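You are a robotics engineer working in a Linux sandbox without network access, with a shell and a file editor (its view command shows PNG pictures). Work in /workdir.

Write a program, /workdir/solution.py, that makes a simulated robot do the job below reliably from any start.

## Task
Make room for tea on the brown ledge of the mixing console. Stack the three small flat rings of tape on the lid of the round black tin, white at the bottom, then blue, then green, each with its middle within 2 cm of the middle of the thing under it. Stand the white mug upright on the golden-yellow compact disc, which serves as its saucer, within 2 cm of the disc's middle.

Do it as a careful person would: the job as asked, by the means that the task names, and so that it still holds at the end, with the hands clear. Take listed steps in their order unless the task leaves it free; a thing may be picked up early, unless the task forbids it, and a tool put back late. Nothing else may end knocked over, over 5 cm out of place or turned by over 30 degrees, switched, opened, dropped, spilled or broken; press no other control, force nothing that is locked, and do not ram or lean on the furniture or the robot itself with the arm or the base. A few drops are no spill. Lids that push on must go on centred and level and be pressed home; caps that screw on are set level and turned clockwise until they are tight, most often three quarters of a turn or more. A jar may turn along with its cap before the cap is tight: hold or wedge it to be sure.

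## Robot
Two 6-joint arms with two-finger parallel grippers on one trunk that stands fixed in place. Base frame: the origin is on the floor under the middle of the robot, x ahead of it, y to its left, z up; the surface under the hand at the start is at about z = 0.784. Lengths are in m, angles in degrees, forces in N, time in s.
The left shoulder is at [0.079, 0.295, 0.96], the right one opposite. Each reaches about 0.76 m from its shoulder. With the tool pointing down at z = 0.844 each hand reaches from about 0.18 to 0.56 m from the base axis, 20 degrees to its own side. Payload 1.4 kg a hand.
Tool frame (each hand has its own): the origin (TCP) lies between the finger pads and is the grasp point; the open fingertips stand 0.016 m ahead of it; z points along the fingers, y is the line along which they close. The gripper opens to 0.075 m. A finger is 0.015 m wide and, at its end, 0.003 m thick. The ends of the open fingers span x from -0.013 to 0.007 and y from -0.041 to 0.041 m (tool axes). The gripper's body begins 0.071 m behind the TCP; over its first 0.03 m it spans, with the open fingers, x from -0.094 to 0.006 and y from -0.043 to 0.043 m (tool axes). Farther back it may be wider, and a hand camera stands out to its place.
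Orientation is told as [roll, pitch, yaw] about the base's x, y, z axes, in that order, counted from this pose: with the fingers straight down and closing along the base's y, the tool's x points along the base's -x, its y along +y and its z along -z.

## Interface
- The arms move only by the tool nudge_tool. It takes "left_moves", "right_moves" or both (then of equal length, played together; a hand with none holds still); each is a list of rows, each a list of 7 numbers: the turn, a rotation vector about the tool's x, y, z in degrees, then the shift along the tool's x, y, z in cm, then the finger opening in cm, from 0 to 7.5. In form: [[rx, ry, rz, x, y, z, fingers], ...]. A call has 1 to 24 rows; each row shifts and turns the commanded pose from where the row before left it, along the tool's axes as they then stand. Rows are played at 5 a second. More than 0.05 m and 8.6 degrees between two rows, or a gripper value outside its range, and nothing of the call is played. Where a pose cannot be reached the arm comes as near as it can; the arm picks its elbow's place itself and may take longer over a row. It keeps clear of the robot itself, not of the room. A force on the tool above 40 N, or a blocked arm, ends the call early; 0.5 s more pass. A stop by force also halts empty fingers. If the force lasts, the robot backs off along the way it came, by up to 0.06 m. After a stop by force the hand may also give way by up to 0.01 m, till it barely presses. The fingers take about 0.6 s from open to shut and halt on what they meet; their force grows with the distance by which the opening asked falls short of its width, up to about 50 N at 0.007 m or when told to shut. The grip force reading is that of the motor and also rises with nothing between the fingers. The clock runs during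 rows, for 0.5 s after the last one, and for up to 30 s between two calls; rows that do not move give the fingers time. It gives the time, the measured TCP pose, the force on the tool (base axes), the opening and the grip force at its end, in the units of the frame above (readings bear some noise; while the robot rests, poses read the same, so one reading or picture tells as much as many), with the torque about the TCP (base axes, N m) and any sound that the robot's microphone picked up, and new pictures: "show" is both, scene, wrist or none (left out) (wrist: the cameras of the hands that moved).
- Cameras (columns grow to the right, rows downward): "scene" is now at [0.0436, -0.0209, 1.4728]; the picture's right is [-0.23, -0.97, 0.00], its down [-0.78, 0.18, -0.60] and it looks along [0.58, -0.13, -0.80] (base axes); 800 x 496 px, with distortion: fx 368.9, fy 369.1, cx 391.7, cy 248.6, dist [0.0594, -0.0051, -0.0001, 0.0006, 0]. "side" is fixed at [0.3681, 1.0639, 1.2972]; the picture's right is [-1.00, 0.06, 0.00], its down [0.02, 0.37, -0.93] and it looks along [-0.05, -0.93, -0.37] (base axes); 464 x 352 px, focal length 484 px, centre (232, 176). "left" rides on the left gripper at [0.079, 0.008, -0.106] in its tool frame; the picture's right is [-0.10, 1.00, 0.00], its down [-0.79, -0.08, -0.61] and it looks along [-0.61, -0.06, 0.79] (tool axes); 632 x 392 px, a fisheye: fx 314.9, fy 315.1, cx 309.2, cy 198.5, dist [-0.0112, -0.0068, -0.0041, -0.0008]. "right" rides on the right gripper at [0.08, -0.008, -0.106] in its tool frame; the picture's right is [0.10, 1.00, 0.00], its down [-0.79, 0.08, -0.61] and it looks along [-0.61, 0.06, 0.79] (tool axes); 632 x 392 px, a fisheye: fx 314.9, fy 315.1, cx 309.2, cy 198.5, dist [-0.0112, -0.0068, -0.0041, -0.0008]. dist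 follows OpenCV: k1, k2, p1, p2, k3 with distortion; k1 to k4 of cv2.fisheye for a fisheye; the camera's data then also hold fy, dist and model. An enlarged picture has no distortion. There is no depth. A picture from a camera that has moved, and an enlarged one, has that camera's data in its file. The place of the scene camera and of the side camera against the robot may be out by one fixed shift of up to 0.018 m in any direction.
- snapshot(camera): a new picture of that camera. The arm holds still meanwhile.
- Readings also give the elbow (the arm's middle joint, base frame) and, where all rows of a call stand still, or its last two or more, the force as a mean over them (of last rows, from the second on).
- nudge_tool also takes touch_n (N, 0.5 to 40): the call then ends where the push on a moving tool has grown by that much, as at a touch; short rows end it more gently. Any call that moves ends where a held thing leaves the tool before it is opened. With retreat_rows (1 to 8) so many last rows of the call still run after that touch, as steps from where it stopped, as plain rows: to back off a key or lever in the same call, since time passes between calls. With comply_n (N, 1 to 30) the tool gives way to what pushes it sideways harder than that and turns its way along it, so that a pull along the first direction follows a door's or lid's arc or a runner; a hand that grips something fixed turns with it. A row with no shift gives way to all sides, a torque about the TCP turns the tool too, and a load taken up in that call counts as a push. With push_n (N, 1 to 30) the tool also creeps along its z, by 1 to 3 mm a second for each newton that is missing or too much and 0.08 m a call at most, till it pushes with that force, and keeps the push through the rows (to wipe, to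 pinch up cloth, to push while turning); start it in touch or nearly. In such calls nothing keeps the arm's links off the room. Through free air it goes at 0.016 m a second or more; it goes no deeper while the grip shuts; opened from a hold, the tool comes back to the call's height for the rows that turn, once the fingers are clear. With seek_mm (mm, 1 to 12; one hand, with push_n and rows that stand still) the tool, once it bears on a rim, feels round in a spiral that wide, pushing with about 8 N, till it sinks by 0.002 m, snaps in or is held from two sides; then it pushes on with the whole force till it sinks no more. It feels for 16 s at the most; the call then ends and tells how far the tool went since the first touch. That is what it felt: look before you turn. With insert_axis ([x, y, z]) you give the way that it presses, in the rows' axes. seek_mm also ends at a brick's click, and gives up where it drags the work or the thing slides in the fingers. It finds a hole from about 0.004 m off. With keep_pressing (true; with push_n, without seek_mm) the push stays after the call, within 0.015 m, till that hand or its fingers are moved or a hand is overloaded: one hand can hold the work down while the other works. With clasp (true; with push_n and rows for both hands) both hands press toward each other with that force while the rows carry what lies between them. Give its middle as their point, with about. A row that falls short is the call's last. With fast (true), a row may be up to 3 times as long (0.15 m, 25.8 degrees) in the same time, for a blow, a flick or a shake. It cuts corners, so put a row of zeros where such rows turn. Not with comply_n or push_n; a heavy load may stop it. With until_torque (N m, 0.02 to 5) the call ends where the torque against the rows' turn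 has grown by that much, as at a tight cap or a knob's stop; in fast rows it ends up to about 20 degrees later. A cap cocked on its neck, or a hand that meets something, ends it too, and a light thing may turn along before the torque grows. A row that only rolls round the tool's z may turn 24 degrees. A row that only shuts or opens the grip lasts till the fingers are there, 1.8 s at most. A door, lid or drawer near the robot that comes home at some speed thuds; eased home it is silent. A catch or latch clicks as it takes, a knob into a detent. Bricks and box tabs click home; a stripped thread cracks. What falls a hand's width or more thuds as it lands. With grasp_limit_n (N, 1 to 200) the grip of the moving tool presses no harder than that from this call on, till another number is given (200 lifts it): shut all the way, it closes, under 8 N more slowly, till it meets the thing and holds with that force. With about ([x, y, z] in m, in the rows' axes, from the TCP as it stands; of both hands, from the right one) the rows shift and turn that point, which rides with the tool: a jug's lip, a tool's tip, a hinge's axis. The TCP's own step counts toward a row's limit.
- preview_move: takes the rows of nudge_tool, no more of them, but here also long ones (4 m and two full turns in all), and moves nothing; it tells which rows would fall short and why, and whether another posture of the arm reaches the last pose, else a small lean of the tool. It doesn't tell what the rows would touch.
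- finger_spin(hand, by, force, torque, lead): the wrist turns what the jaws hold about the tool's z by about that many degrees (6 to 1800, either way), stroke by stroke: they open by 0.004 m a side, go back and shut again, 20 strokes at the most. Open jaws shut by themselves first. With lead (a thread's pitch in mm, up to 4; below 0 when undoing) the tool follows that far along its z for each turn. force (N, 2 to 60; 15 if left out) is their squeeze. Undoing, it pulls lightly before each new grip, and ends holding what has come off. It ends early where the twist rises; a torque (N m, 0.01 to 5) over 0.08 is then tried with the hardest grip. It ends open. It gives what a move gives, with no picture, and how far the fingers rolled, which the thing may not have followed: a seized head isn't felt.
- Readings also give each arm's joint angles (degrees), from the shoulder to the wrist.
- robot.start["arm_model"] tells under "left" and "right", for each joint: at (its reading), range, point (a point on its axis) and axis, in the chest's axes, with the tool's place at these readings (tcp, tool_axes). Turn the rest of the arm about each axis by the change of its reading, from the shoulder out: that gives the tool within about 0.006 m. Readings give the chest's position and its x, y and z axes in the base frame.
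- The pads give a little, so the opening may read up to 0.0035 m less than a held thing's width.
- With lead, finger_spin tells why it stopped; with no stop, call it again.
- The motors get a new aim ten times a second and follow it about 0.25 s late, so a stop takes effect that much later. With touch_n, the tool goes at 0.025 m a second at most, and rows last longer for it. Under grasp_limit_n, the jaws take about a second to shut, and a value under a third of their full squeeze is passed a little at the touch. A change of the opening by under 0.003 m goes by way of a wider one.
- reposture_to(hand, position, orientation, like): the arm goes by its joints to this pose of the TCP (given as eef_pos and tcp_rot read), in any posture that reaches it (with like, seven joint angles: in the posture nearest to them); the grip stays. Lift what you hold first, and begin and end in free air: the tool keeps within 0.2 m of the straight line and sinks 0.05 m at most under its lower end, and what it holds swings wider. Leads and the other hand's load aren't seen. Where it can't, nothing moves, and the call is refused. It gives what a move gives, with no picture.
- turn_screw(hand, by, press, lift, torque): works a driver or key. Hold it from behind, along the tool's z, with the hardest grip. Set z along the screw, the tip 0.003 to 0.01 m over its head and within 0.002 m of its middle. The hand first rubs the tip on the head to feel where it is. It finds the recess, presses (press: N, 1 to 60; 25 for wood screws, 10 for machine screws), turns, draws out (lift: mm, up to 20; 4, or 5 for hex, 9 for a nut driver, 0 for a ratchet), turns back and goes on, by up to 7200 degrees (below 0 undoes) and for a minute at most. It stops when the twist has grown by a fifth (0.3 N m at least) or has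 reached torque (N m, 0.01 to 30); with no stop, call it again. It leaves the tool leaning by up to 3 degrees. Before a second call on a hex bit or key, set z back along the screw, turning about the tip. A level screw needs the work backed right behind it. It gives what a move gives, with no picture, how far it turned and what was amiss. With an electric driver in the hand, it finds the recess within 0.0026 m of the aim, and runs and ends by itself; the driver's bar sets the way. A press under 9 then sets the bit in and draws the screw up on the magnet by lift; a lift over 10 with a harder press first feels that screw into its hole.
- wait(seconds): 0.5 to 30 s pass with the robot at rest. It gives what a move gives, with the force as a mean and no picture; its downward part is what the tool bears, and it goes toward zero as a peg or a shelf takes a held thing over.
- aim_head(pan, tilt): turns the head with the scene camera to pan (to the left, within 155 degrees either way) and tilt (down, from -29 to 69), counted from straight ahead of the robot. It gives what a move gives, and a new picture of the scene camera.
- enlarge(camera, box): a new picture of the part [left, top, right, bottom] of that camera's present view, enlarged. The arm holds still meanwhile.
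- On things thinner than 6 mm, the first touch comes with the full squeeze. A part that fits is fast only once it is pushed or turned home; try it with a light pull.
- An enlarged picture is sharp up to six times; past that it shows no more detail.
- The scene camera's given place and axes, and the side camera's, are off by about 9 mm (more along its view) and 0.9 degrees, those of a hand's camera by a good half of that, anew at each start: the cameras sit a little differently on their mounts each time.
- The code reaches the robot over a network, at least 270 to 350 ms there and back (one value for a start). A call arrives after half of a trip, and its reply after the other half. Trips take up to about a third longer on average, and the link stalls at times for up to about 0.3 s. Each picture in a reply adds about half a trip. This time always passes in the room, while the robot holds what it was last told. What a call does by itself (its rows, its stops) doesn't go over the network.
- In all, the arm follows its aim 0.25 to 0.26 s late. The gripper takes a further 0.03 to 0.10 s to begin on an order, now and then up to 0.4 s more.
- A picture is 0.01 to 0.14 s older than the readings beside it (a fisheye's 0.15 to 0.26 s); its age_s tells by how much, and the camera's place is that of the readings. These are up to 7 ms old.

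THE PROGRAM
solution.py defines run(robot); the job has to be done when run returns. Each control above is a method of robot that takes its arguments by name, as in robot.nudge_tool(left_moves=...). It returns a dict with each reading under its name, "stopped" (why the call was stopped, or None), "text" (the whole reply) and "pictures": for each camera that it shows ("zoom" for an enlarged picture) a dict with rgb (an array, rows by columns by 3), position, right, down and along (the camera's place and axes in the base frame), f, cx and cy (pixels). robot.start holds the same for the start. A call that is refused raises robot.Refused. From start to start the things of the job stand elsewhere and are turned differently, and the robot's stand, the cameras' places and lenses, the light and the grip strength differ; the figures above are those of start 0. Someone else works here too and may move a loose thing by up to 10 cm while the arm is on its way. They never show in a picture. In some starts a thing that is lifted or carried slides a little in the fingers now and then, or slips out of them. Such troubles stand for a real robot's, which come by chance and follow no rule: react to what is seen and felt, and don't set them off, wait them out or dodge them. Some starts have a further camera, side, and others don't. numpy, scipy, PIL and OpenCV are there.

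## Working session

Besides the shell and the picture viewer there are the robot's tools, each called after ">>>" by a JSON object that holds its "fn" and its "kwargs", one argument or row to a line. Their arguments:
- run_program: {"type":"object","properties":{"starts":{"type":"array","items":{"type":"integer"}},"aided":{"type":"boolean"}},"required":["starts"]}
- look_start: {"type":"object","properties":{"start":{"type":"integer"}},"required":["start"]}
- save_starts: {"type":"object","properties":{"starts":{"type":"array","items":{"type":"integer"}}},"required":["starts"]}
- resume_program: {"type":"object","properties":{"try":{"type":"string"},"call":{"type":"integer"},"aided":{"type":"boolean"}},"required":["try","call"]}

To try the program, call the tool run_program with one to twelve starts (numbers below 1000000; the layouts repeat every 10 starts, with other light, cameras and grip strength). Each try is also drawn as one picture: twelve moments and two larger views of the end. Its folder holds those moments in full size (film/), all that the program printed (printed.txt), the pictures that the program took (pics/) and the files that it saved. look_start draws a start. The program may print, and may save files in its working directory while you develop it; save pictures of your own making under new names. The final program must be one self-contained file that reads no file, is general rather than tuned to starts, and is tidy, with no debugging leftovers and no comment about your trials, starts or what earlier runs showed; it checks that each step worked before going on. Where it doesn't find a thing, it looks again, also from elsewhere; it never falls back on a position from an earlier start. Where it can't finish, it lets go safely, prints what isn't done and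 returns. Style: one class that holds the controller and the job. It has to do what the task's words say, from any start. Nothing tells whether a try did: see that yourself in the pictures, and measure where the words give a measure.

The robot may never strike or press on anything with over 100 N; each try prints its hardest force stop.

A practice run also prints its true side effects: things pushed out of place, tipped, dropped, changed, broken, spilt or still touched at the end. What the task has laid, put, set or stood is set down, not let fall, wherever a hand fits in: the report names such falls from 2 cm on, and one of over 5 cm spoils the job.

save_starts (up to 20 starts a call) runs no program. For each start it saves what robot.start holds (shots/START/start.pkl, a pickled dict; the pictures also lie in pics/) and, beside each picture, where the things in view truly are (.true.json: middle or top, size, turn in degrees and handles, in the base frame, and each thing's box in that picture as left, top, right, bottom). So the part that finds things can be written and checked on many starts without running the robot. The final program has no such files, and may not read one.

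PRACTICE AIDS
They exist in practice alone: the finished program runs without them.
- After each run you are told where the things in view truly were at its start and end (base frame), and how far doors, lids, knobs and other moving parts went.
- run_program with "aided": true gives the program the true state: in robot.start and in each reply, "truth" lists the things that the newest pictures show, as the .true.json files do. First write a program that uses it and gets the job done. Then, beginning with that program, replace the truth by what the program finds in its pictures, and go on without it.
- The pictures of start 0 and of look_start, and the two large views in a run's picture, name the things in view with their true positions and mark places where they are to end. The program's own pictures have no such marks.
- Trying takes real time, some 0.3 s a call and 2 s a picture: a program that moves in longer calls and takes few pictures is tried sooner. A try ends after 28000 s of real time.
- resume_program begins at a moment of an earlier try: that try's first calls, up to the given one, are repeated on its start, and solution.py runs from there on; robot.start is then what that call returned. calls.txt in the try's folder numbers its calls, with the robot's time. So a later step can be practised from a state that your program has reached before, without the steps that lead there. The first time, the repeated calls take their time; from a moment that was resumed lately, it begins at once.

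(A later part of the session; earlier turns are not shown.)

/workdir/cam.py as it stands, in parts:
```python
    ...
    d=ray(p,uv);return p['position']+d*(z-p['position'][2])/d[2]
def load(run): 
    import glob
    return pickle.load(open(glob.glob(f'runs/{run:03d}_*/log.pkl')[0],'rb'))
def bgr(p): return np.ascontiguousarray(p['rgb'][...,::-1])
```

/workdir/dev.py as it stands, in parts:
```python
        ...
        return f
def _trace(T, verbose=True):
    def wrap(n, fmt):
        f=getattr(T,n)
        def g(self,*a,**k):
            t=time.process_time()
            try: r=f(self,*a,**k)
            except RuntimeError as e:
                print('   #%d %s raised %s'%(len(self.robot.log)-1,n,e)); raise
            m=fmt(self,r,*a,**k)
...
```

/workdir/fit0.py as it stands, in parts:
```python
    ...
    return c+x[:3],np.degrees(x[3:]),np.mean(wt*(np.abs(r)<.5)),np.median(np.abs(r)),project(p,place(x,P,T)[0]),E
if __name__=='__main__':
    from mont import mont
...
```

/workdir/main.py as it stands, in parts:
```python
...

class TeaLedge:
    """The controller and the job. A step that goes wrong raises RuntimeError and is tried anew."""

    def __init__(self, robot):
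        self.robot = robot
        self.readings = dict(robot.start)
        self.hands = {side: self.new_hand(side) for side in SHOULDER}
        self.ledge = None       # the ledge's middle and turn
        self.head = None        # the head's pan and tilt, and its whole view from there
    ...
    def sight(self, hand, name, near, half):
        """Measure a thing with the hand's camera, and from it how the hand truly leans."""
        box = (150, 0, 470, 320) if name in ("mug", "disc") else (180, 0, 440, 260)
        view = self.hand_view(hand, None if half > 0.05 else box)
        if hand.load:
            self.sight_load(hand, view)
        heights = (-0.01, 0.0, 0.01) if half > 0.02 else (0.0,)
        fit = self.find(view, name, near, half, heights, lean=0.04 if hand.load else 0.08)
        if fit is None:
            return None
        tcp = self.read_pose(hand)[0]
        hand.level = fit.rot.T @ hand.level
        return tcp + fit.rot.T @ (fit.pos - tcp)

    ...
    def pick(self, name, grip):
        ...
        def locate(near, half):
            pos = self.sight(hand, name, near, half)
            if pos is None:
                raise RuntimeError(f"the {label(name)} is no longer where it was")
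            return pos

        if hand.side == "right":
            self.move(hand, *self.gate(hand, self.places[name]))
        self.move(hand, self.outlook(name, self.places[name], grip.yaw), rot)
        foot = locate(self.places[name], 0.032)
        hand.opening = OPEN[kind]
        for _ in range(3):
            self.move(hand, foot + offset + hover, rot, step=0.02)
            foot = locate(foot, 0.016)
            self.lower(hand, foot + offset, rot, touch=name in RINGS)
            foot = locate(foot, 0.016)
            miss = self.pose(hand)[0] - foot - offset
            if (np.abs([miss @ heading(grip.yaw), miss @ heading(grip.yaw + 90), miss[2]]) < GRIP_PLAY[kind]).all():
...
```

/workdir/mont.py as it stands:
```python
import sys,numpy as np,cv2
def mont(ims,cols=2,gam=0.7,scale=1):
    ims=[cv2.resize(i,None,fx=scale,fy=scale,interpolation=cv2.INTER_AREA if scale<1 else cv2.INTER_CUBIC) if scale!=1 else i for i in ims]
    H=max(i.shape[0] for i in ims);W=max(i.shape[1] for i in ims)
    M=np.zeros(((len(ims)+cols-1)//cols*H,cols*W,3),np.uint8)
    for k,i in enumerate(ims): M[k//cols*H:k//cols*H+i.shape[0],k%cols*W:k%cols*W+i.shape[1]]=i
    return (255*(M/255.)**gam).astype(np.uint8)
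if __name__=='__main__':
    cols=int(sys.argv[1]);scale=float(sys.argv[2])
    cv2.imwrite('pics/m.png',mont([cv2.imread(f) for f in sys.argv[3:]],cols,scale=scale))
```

>>> {"fn": "run_program", "kwargs": {
  "starts": [0,1],
  "aided": true
}}

```text
start 0: the program ran to its end; ended at 225 s after 108 calls; force stops 0; side effects: none; picture: runs/005_start0/film.png
truly, at the start (base frame, m): splicing tape middle [0.471, 0.234, 0.789], turned -42.0 degrees; drum damper tin middle [0.475, 0.13, 0.801], turned -90.0 degrees; splicing tape middle [0.366, 0.209, 0.789], turned 131.0 degrees; splicing tape middle [0.405, 0.031, 0.789], turned -65.0 degrees; mug middle [0.513, -0.013, 0.834], turned -90.0 degrees; blank disc middle [0.407, -0.187, 0.787], turned 31.0 degrees; shift button middle [0.36, 0.334, 0.789], slid to -0.0 (shut 0.0, open 0.002); trackpad middle [0.432, 0.422, 0.79], turned -91.0 degrees; volume controller cut button middle [0.591, 0.289, 0.828], slid to -0.0 (shut 0.0, open 0.002); talkback button middle [0.578, 0.332, 0.796], slid to -0.0 (shut 0.0, open 0.002); volume controller trim knob middle [0.631, 0.289, 0.841], turned to 162.0 degrees (shut 0.0, open 270.0); volume controller middle [0.624, 0.289, 0.818], turned -90.0 degrees; mono button middle [0.559, 0.39, 0.792], slid to -0.0 (shut 0.0, open 0.002); number pad key middle [0.386, 0.512, 0.791], slid to -0.0 (shut 0.0, open 0.002); number pad key middle [0.405, 0.512, 0.791], slid to -0.0 (shut 0.0, open 0.002); number pad key middle [0.424, 0.512, 0.791], slid to -0.0 (shut 0.0, open 0.002)
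truly, at the end (base frame, m): splicing tape middle [0.477, 0.129, 0.819], turned -55.0 degrees; drum damper tin middle [0.475, 0.129, 0.801], turned -90.0 degrees; splicing tape middle [0.476, 0.128, 0.826], turned 115.0 degrees; splicing tape middle [0.476, 0.128, 0.833], turned -70.0 degrees; mug middle [0.408, -0.196, 0.835], turned -106.0 degrees; blank disc middle [0.407, -0.187, 0.787], turned 31.0 degrees; shift button middle [0.36, 0.334, 0.789], slid to -0.0 (shut 0.0, open 0.002); number pad key middle [0.386, 0.512, 0.791], slid to -0.0 (shut 0.0, open 0.002); number pad key middle [0.386, 0.53, 0.791], slid to -0.0 (shut 0.0, open 0.002); number pad key middle [0.405, 0.512, 0.791], slid to -0.0 (shut 0.0, open 0.002); number pad key middle [0.386, 0.549, 0.791], slid to -0.0 (shut 0.0, open 0.002); number pad key middle [0.405, 0.53, 0.791], slid to -0.0 (shut 0.0, open 0.002); trackpad middle [0.432, 0.422, 0.79], turned -91.0 degrees; number pad key middle [0.386, 0.568, 0.791], slid to -0.0 (shut 0.0, open 0.002); number pad key middle [0.405, 0.549, 0.791], slid to -0.0 (shut 0.0, open 0.002); number pad key middle [0.424, 0.512, 0.791], slid to -0.0 (shut 0.0, open 0.002)
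truly, parts that move: shift button slides from 0 (shut) to 2 (open) mm: -0 at the start, -0 to -0 on the way, -0 at the end; volume controller cut button slides from 0 (shut) to 2 (open) mm: -0 at the start, -0 to -0 on the way, -0 at the end; talkback button slides from 0 (shut) to 2 (open) mm: -0 at the start, -0 to -0 on the way, -0 at the end; volume controller trim knob turns from 0 (shut) to 270 (open) degrees: 162 at the start, 162 to 162 on the way, 162 at the end; mono button slides from 0 (shut) to 2 (open) mm: -0 at the start, -0 to -0 on the way, -0 at the end; number pad key slides from 0 (shut) to 2 (open) mm: -0 at the start, -0 to -0 on the way, -0 at the end; dim button slides from 0 (shut) to 2 (open) mm: -0 at the start, -0 to -0 on the way, -0 at the end; loop button slides from 0 (shut) to 2 (open) mm: -0 at the start, -0 to -0 on the way, -0 at the end
6 -0.7] lean(f,l) 0.5 -0.1 q 0.74 seen 0.85 (0.4s)
#77 t158 sight tin moved [0.4 0.1 0.2] rel(f,l,z) [ -0.3   1.4 -45.5] level [0.7 2.2] q 0.62 seen 0.82 (0.7s)
#78 t161 set_fingers tip [475.3 126.2 833.3] F [-0.9, -0.4, 0.0] op 0.0645 0N (0.0s)
#79 t163 rise tip [472.7 126.2 864.2] F [-1.6, 0.8, -2.7] op 0.0645 0N (0.0s)
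#83 t171 survey {'mug': [515, 8, 786], 'tin': [473, 133, 786], 'green': [475, 132, 830], 'disc': [404, -188, 786]} stack ['white', 'blue', 'green'] handle -100.0 ledge [440.  12. 786.] 0 (3.2s)
#83 t171 plan mug cost 0.7 right tilt 30 yaw 34 side 1 (0.8s)
#86 t183 find_mount [-3.3  1.7  5.5] [ 0.1 -0.1 -0.1] (0.6s)
#86 t183 sight mug moved [-7.1  2.1 11.1] rel(f,l,z) [  72.8    7.5 -138.5] level [-1.3  2.3] q 0.50 seen 1.00 (0.9s)
#88 t187 sight mug moved [ 1.6  2.9 -1.8] rel(f,l,z) [   2.4  -33.3 -119.9] level [-2.8  2. ] q 0.56 seen 0.93 (0.2s)
#91 t194 lower err [-0.1  0.2 -0.3] tip [488.7  43.8 864. ] F [0.5, 1.0, 1.7] op 0.0441 0N (0.0s)
#92 t194 sight mug moved [-0.5 -0.   0.2] rel(f,l,z) [ -0.9 -36.9 -68.5] level [-3.   2.5] q 0.55 seen 0.87 (0.2s)
#93 t196 set_fingers tip [488.1  44.2 863.9] F [-0.4, -1.0, 0.6] op 0.0066 50N (0.0s)
#93 t196 route [[390.0, -140.0, 885.0]] (0.3s)
#94 t198 rise tip [479.7  37.6 873.5] F [-6.4, -4.7, -4.2] op 0.0066 50N (0.0s)
#96 t203 sight_load      load (f,l,z) [ -3.3 -37.  -68.5] lean(f,l) 1.4 -0.1 q 0.59 seen 0.75 (0.2s)
#96 t203 sight disc moved [ 8.4 -1.4 -1.7] rel(f,l,z) [ 10.5 -47.5 -78. ] level [-3.   1.7] q 0.62 seen 0.50 (0.6s)
#98 t206 sight_load      load (f,l,z) [ -3.6 -36.4 -68.9] lean(f,l) 2.0 -0.5 q 0.59 seen 0.75 (0.3s)
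#98 t206 sight disc moved [ 2.4  1.7 -1.1] rel(f,l,z) [  5.8 -44.  -81.2] level [-1.9  0.7] q 0.56 seen 0.43 (0.5s)
#101 t212 lower err [2.4 1.9 1.3] tip [ 404.1 -138.1  863.7] F [-4.1, -1.5, 0.8] op 0.0066 50N (0.0s)
#102 t212 sight_load      load (f,l,z) [ -1.5 -37.  -68.6] lean(f,l) 0.4 -0.2 q 0.61 seen 0.75 (0.3s)
#102 t212 sight disc moved [-0.9 -0.1 -1.2] rel(f,l,z) [-10.2 -43.5 -72.1] level [-2.5  1.1] q 0.61 seen 0.37 (0.4s)
#103 t214 set_fingers tip [ 404.6 -138.9  863.4] F [-3.8, -0.9, -0.4] op 0.0306 0N (0.0s)
#104 t216 rise tip [ 402.3 -139.2  897.6] F [-0.3, -0.7, -4.0] op 0.0306 0N (0.0s)
#108 t224 survey {'mug': [410, -180, 786], 'tin': [473, 133, 786], 'green': [475, 132, 830], 'disc': [403, -187, 786]} stack ['white', 'blue', 'green'] handle -100.0 ledge [440.  12. 786.] 0 (3.9s)
Done: the rings are stacked on the tin and the mug stands on the disc.

start 1: the program ran to its end; ended at 257 s after 94 calls; force stops 0; side effects: none; picture: runs/005_start1/film.png
truly, at the start (base frame, m): splicing tape middle [0.395, 0.127, 0.789], turned 119.0 degrees; drum damper tin middle [0.424, -0.079, 0.801], turned 90.0 degrees; splicing tape middle [0.349, 0.031, 0.789], turned 19.0 degrees; splicing tape middle [0.317, -0.094, 0.789], turned 11.0 degrees; mug middle [0.433, -0.198, 0.833], turned -90.0 degrees; blank disc middle [0.39, -0.309, 0.787], turned -90.0 degrees; number pad key middle [0.336, 0.412, 0.791], slid to -0.0 (shut 0.0, open 0.002); number pad key middle [0.336, 0.43, 0.791], slid to -0.0 (shut 0.0, open 0.002); number pad key middle [0.336, 0.449, 0.791], slid to -0.0 (shut 0.0, open 0.002); number pad key middle [0.355, 0.412, 0.791], slid to -0.0 (shut 0.0, open 0.002); number pad key middle [0.355, 0.43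, 0.791], slid to -0.0 (shut 0.0, open 0.002); number pad key middle [0.336, 0.468, 0.791], slid to -0.0 (shut 0.0, open 0.002); number pad key middle [0.355, 0.449, 0.791], slid to -0.0 (shut 0.0, open 0.002); number pad key middle [0.374, 0.412, 0.791], slid to -0.0 (shut 0.0, open 0.002); number pad key middle [0.374, 0.43, 0.791], slid to -0.0 (shut 0.0, open 0.002); number pad key middle [0.355, 0.468, 0.791], slid to -0.0 (shut 0.0, open 0.002)
truly, at the end (base frame, m): splicing tape middle [0.423, -0.081, 0.819], turned 82.0 degrees; drum damper tin middle [0.424, -0.079, 0.801], turned 90.0 degrees; splicing tape middle [0.349, 0.031, 0.789], turned 19.0 degrees; splicing tape middle [0.317, -0.094, 0.789], turned 11.0 degrees; mug middle [0.433, -0.198, 0.833], turned -90.0 degrees; blank disc middle [0.39, -0.309, 0.787], turned -90.0 degrees; shift button middle [0.31, 0.234, 0.789], slid to -0.0 (shut 0.0, open 0.002); trackpad middle [0.382, 0.322, 0.79], turned -91.0 degrees; mono button middle [0.509, 0.29, 0.792], slid to -0.0 (shut 0.0, open 0.002); volume controller middle [0.574, 0.189, 0.818], turned -90.0 degrees; volume controller trim knob middle [0.581, 0.189, 0.841], turned to 162.0 degrees (shut 0.0, open 270.0); number pad key middle [0.336, 0.412, 0.791], slid to -0.0 (shut 0.0, open 0.002); number pad key middle [0.355, 0.412, 0.791], slid to -0.0 (shut 0.0, open 0.002); number pad key middle [0.374, 0.412, 0.791], slid to -0.0 (shut 0.0, open 0.002); dim button middle [0.546, 0.289, 0.8], slid to -0.0 (shut 0.0, open 0.002); laptop middle [0.535, -0.435, 0.944], turned -137.0 degrees
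truly, parts that move: number pad key slides from 0 (shut) to 2 (open) mm: -0 at the start, -0 to -0 on the way, -0 at the end; east key slides from 0 (shut) to 2 (open) mm: -0 at the start, -0 to -0 on the way, -0 at the end; south key slides from 0 (shut) to 2 (open) mm: -0 at the start, -0 to -0 on the way, -0 at the end; shift button slides from 0 (shut) to 2 (open) mm: -0 at the start, -0 to -0 on the way, -0 at the end; volume controller cut button slides from 0 (shut) to 2 (open) mm: -0 at the start, -0 to -0 on the way, -0 at the end; talkback button slides from 0 (shut) to 2 (open) mm: -0 at the start, -0 to -0 on the way, -0 at the end; mono button slides from 0 (shut) to 2 (open) mm: -0 at the start, -0 to -0 on the way, -0 at the end; volume controller trim knob turns from 0 (shut) to 270 (open) degrees: 162 at the start, 162 to 162 on the way, 162 at the end
, 786]} stack ['white'] handle -90.0 ledge [380. -72. 786.] 0 (3.2s)
#62 t157 plan blue cost 0.1 left tilt 25 yaw -42 side 0 (0.8s)
#64 t166 sight blue NONE (0.3s)
Looking again: the blue ring is no longer where it was
#65 t169 rise tip [280.  101.2 909.6] F [1.9, -1.7, 0.9] op 0.0683 0N (0.0s)
#68 t175 survey {'mug': [426, -168, 786], 'tin': [416, -65, 786], 'white': [414, -67, 816], 'disc': [380, -296, 786], 'blue': [339, 46, 786], 'green': [307, -80, 786]} stack ['white'] handle -90.0 ledge [380. -72. 786.] 0 (3.1s)
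#68 t175 plan blue cost 0.1 left tilt 25 yaw -42 side 0 (0.9s)
#70 t184 sight blue NONE (0.4s)
Looking again: the blue ring is no longer where it was
#71 t186 rise tip [279.2 100.7 910. ] F [1.2, -2.8, 1.1] op 0.0683 0N (0.0s)
#74 t193 survey {'mug': [426, -168, 786], 'tin': [416, -65, 786], 'white': [414, -67, 816], 'disc': [380, -296, 786], 'blue': [339, 46, 786], 'green': [307, -80, 786]} stack ['white'] handle -90.0 ledge [380. -72. 786.] 0 (3.3s)
#74 t193 plan blue cost 0.1 left tilt 25 yaw -42 side 0 (0.8s)
#76 t202 sight blue NONE (0.4s)
Looking again: the blue ring is no longer where it was
#77 t204 rise tip [280.3 100.  910. ] F [2.1, -1.4, -0.4] op 0.0683 0N (0.0s)
#80 t211 survey {'mug': [426, -168, 786], 'tin': [416, -65, 786], 'white': [414, -67, 816], 'disc': [380, -296, 786], 'blue': [339, 46, 786], 'green': [307, -80, 786]} stack ['white'] handle -90.0 ledge [380. -72. 786.] 0 (3.5s)
#80 t211 plan blue cost 0.1 left tilt 25 yaw -42 side 0 (0.8s)
#82 t220 sight blue NONE (0.4s)
Looking again: the blue ring is no longer where it was
#83 t223 rise tip [278.9 100.3 909.7] F [3.2, -2.3, 0.9] op 0.0683 0N (0.0s)
#86 t229 survey {'mug': [426, -168, 786], 'tin': [416, -65, 786], 'white': [414, -67, 816], 'disc': [380, -296, 786], 'blue': [339, 46, 786], 'green': [307, -80, 786]} stack ['white'] handle -90.0 ledge [380. -72. 786.] 0 (3.6s)
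#86 t229 plan blue cost 0.1 left tilt 25 yaw -42 side 0 (0.9s)
#88 t239 sight blue NONE (0.4s)
Looking again: the blue ring is no longer where it was
#89 t241 rise tip [279.1 100.5 910. ] F [3.4, -2.1, 0.8] op 0.0683 0N (0.0s)
#92 t248 survey {'mug': [426, -168, 786], 'tin': [416, -65, 786], 'white': [414, -67, 816], 'disc': [380, -296, 786], 'blue': [339, 46, 786], 'green': [307, -80, 786]} stack ['white'] handle -90.0 ledge [380. -72. 786.] 0 (3.4s)
#92 t248 plan blue cost 0.1 left tilt 25 yaw -42 side 0 (0.9s)
#94 t257 sight blue NONE (0.4s)
Looking again: the blue ring is no longer where it was
```

```bash
cd /workdir && sed -i 's/^def _trace(T, verbose=True):/import builtins\n_tf=open("trace.txt","w")\ndef print(*a):\n    builtins.print(*a,file=_tf,flush=True)\n    if not str(a[0]).lstrip().startswith("#"): builtins.print(*a)\ndef _trace(T, verbose=True):/' dev.py && sed -i 's/^def load(run): /def load(run,start="*"): /; s/runs\/{run:03d}_\*/runs\/{run:03d}_start{start}/' cam.py && head -32 runs/005_start1/printed.txt | cut -c1-200; cat > pic.py <<'E'
import sys,cv2
from cam import load,bgr
from mont import mont
run,start,cols,scale=int(sys.argv[1]),sys.argv[2],int(sys.argv[3]),float(sys.argv[4])
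L=load(run,start)
ims=[]
for i in map(int,sys.argv[5:]):
    im=bgr(list(L[i][2]['pictures'].values())[0]).copy(); cv2.putText(im,str(i),(5,25),0,0.9,(0,255,255),2); ims.append(im)
cv2.imwrite('pics/m.png',mont(ims,cols,gam=0.8,scale=scale))
E
python3 pic.py 5 1 2 0.8 62 64
```

```text
#0 t0 rise tip [285.2 414.3 951.9] F [-0.2, -0.3, 0.1] op 0.0751 0N (0.0s)
#1 t3 rise tip [ 265.1 -194.3 1012. ] F [0.2, 1.3, -1.1] op 0.0751 0N (0.0s)
#4 t7 survey {'mug': [426, -168, 786], 'tin': [416, -65, 786], 'disc': [380, -296, 786], 'white': [386, 144, 786], 'blue': [339, 46, 786], 'green': [307, -80, 786]} stack [] handle -90.0 ledge [380. -
#4 t7 plan white cost 0.5 left tilt 25 yaw -26 side 0 (0.6s)
#6 t19 find_mount [-0.5 -0.9 -2.7] [-0.2 -0.   0.2] (0.6s)
#6 t19 sight white moved [  8.7 -24.7   9.7] rel(f,l,z) [  98.5  -19.8 -115. ] level [2.4 3.2] q 0.81 seen 1.00 (1.0s)
#8 t23 sight white NONE (0.1s)
Looking again: the white ring is no longer where it was
#9 t26 rise tip [387.1 124.6 861.7] F [0.2, -0.1, -3.3] op 0.0680 0N (0.0s)
#13 t34 survey {'mug': [426, -168, 786], 'tin': [416, -65, 786], 'disc': [380, -296, 786], 'white': [446, 97, 786], 'blue': [339, 46, 786], 'green': [307, -80, 786]} stack [] handle -90.0 ledge [380. 
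#13 t34 plan white cost 0.5 left tilt 25 yaw -28 side 0 (0.8s)
#15 t42 sight white moved [  7.1 -24.8  10. ] rel(f,l,z) [  97.8  -21.3 -113.9] level [2.6 3.1] q 0.81 seen 1.00 (0.3s)
#17 t46 sight white moved [-0.8 -2.9  0.7] rel(f,l,z) [  7.7  -4.4 -30.3] level [2.9 3.2] q 0.82 seen 1.00 (0.1s)
#21 t53 lower err [-0.2 -1.   0.5] tip [449.4  69.7 797.2] F [0.1, 1.6, 0.6] op 0.0678 0N (0.0s)
#22 t53 sight white moved [-0.6 -1.2  0.3] rel(f,l,z) [ 2.7 -0.4 -0.2] level [3.  3.2] q 0.81 seen 1.00 (0.3s)
#23 t57 set_fingers tip [448.4  68.5 797.1] F [1.0, -0.5, 0.1] op 0.0502 22N (0.0s)
#23 t57 route [[419.0, -92.0, 847.0]] (0.4s)
#24 t59 rise tip [444.8  71.7 837.8] F [0.8, -0.4, -3.6] op 0.0502 22N (0.0s)
#26 t63 sight_load      load (f,l,z) [2.5 0.8 0.6] lean(f,l) -0.2 -0.1 q 0.66 seen 0.85 (0.5s)
#26 t63 sight tin moved [-3.  -1.9  2.3] rel(f,l,z) [  4.6  -2.9 -49.2] level [4.8 2.7] q 0.66 seen 0.82 (0.9s)
#28 t66 sight_load      load (f,l,z) [ 2.5  0.5 -0.3] lean(f,l) 0.6 -0.3 q 0.65 seen 0.85 (0.4s)
#28 t66 sight tin moved [0.6 0.4 0.9] rel(f,l,z) [  2.5   1.3 -46.2] level [5.  2.7] q 0.63 seen 0.82 (0.6s)
#31 t72 lower err [-0.9  0.6  1.6] tip [416.6 -92.7 832.1] F [-3.0, 3.8, -1.0] op 0.0502 22N (0.0s)
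#32 t72 sight_load      load (f,l,z) [ 3.  -0.1  0.2] lean(f,l) 0.2 -0.2 q 0.72 seen 0.86 (0.5s)
#32 t72 sight tin moved [ 0.8  0.3 -0.4] rel(f,l,z) [  3.5   1.9 -32.3] level [4.9 2.5] q 0.65 seen 0.84 (0.7s)
#33 t74 set_fingers tip [416.8 -93.2 832.3] F [-2.0, 1.7, 0.3] op 0.0643 0N (0.0s)
#34 t76 rise tip [414.4 -89.9 859.6] F [-2.9, 4.1, -2.8] op 0.0643 0N (0.0s)
#38 t86 survey {'mug': [426, -168, 786], 'tin': [416, -65, 786], 'white': [414, -67, 816], 'disc': [381, -297, 786], 'blue': [339, 46, 786], 'green': [307, -80, 786]} stack ['white'] handle -90.0 ledg
#38 t86 plan blue cost 0.1 left tilt 25 yaw -42 side 0 (0.7s)
#40 t94 sight blue NONE (0.4s)
Looking again: the blue ring is no longer where it was
#41 t97 rise tip [280.7 100.  909.3] F [1.7, -1.3, -0.2] op 0.0683 0N (0.0s)
```

View /workdir/pics/m.png

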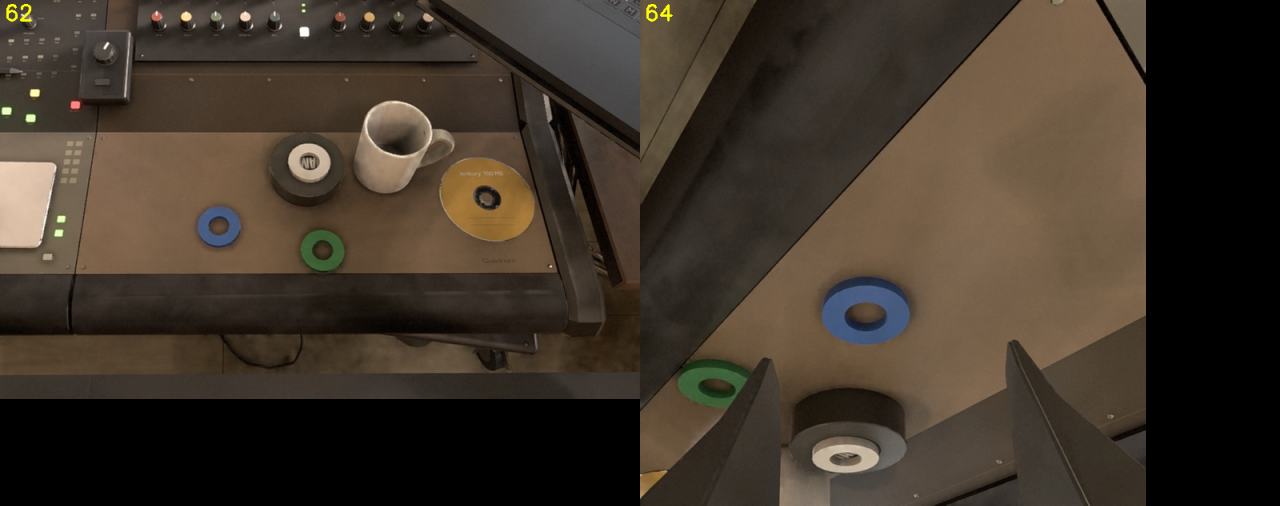

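```bash
cd /workdir && cat > replay.py <<'E'
"""replay.py run start [last]: feed the logged replies to the present main.py + dev.py"""
import sys,builtins,numpy as np
from cam import load
class Stop(BaseException): pass
class Fake:
    class Refused(Exception): pass
    def __init__(s,L,last): s.L=L; s.start=L[0][2]; s.i=0; s.last=last
    def __getattr__(s,k):
        def f(**a):
            s.i+=1
            if s.i>min(s.last,len(s.L)-1): raise Stop('end')
            if s.L[s.i][0]!=k: raise Stop('diverged at %d: %s vs %s'%(s.i,k,s.L[s.i][0]))
            return s.L[s.i][2]
        return f
def setup(run,start,last=9999):
    G={}
    exec(open('main.py').read()+open('dev.py').read().replace('open("trace.txt","w")','__import__("sys").stdout').replace('if not str(a[0])','if 0 and not str(a[0])'),G)
    r=G['_Log'](Fake(load(run,start),last)); return G,G['TeaLedge'](r)
def go(T):
    try: T.run()
    except Stop as e: print(e)
if __name__=='__main__':
    G,T=setup(int(sys.argv[1]),sys.argv[2],int(sys.argv[3]) if len(sys.argv)>3 else 9999); go(T)
E
python3 - <<'E'
s=open('main.py').read()
s=s.replace("foot = locate(self.places[name], 0.032)","foot = locate(self.places[name], 0.06)")
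s=s.replace("None if half > 0.05 else box","None if half > 0.1 else box")
s=s.replace("heights = (-0.01, 0.0, 0.01) if half","heights = (-0.012, 0.0, 0.012) if half")
open('main.py','w').write(s)
E
python3 replay.py 5 1 41 | tail -4; cat main.py dev.py > solution.py
```

```text
#38 t86 plan blue cost 0.1 left tilt 25 yaw -42 side 0 (0.8s)
#40 t94 sight blue moved [  6.9 -27.5  10.5] rel(f,l,z) [ 104.1  -16.3 -112.4] level [3.8 2.5] q 0.72 seen 1.00 (0.5s)
Looking again: the left hand did not get there: it fell short
end
```

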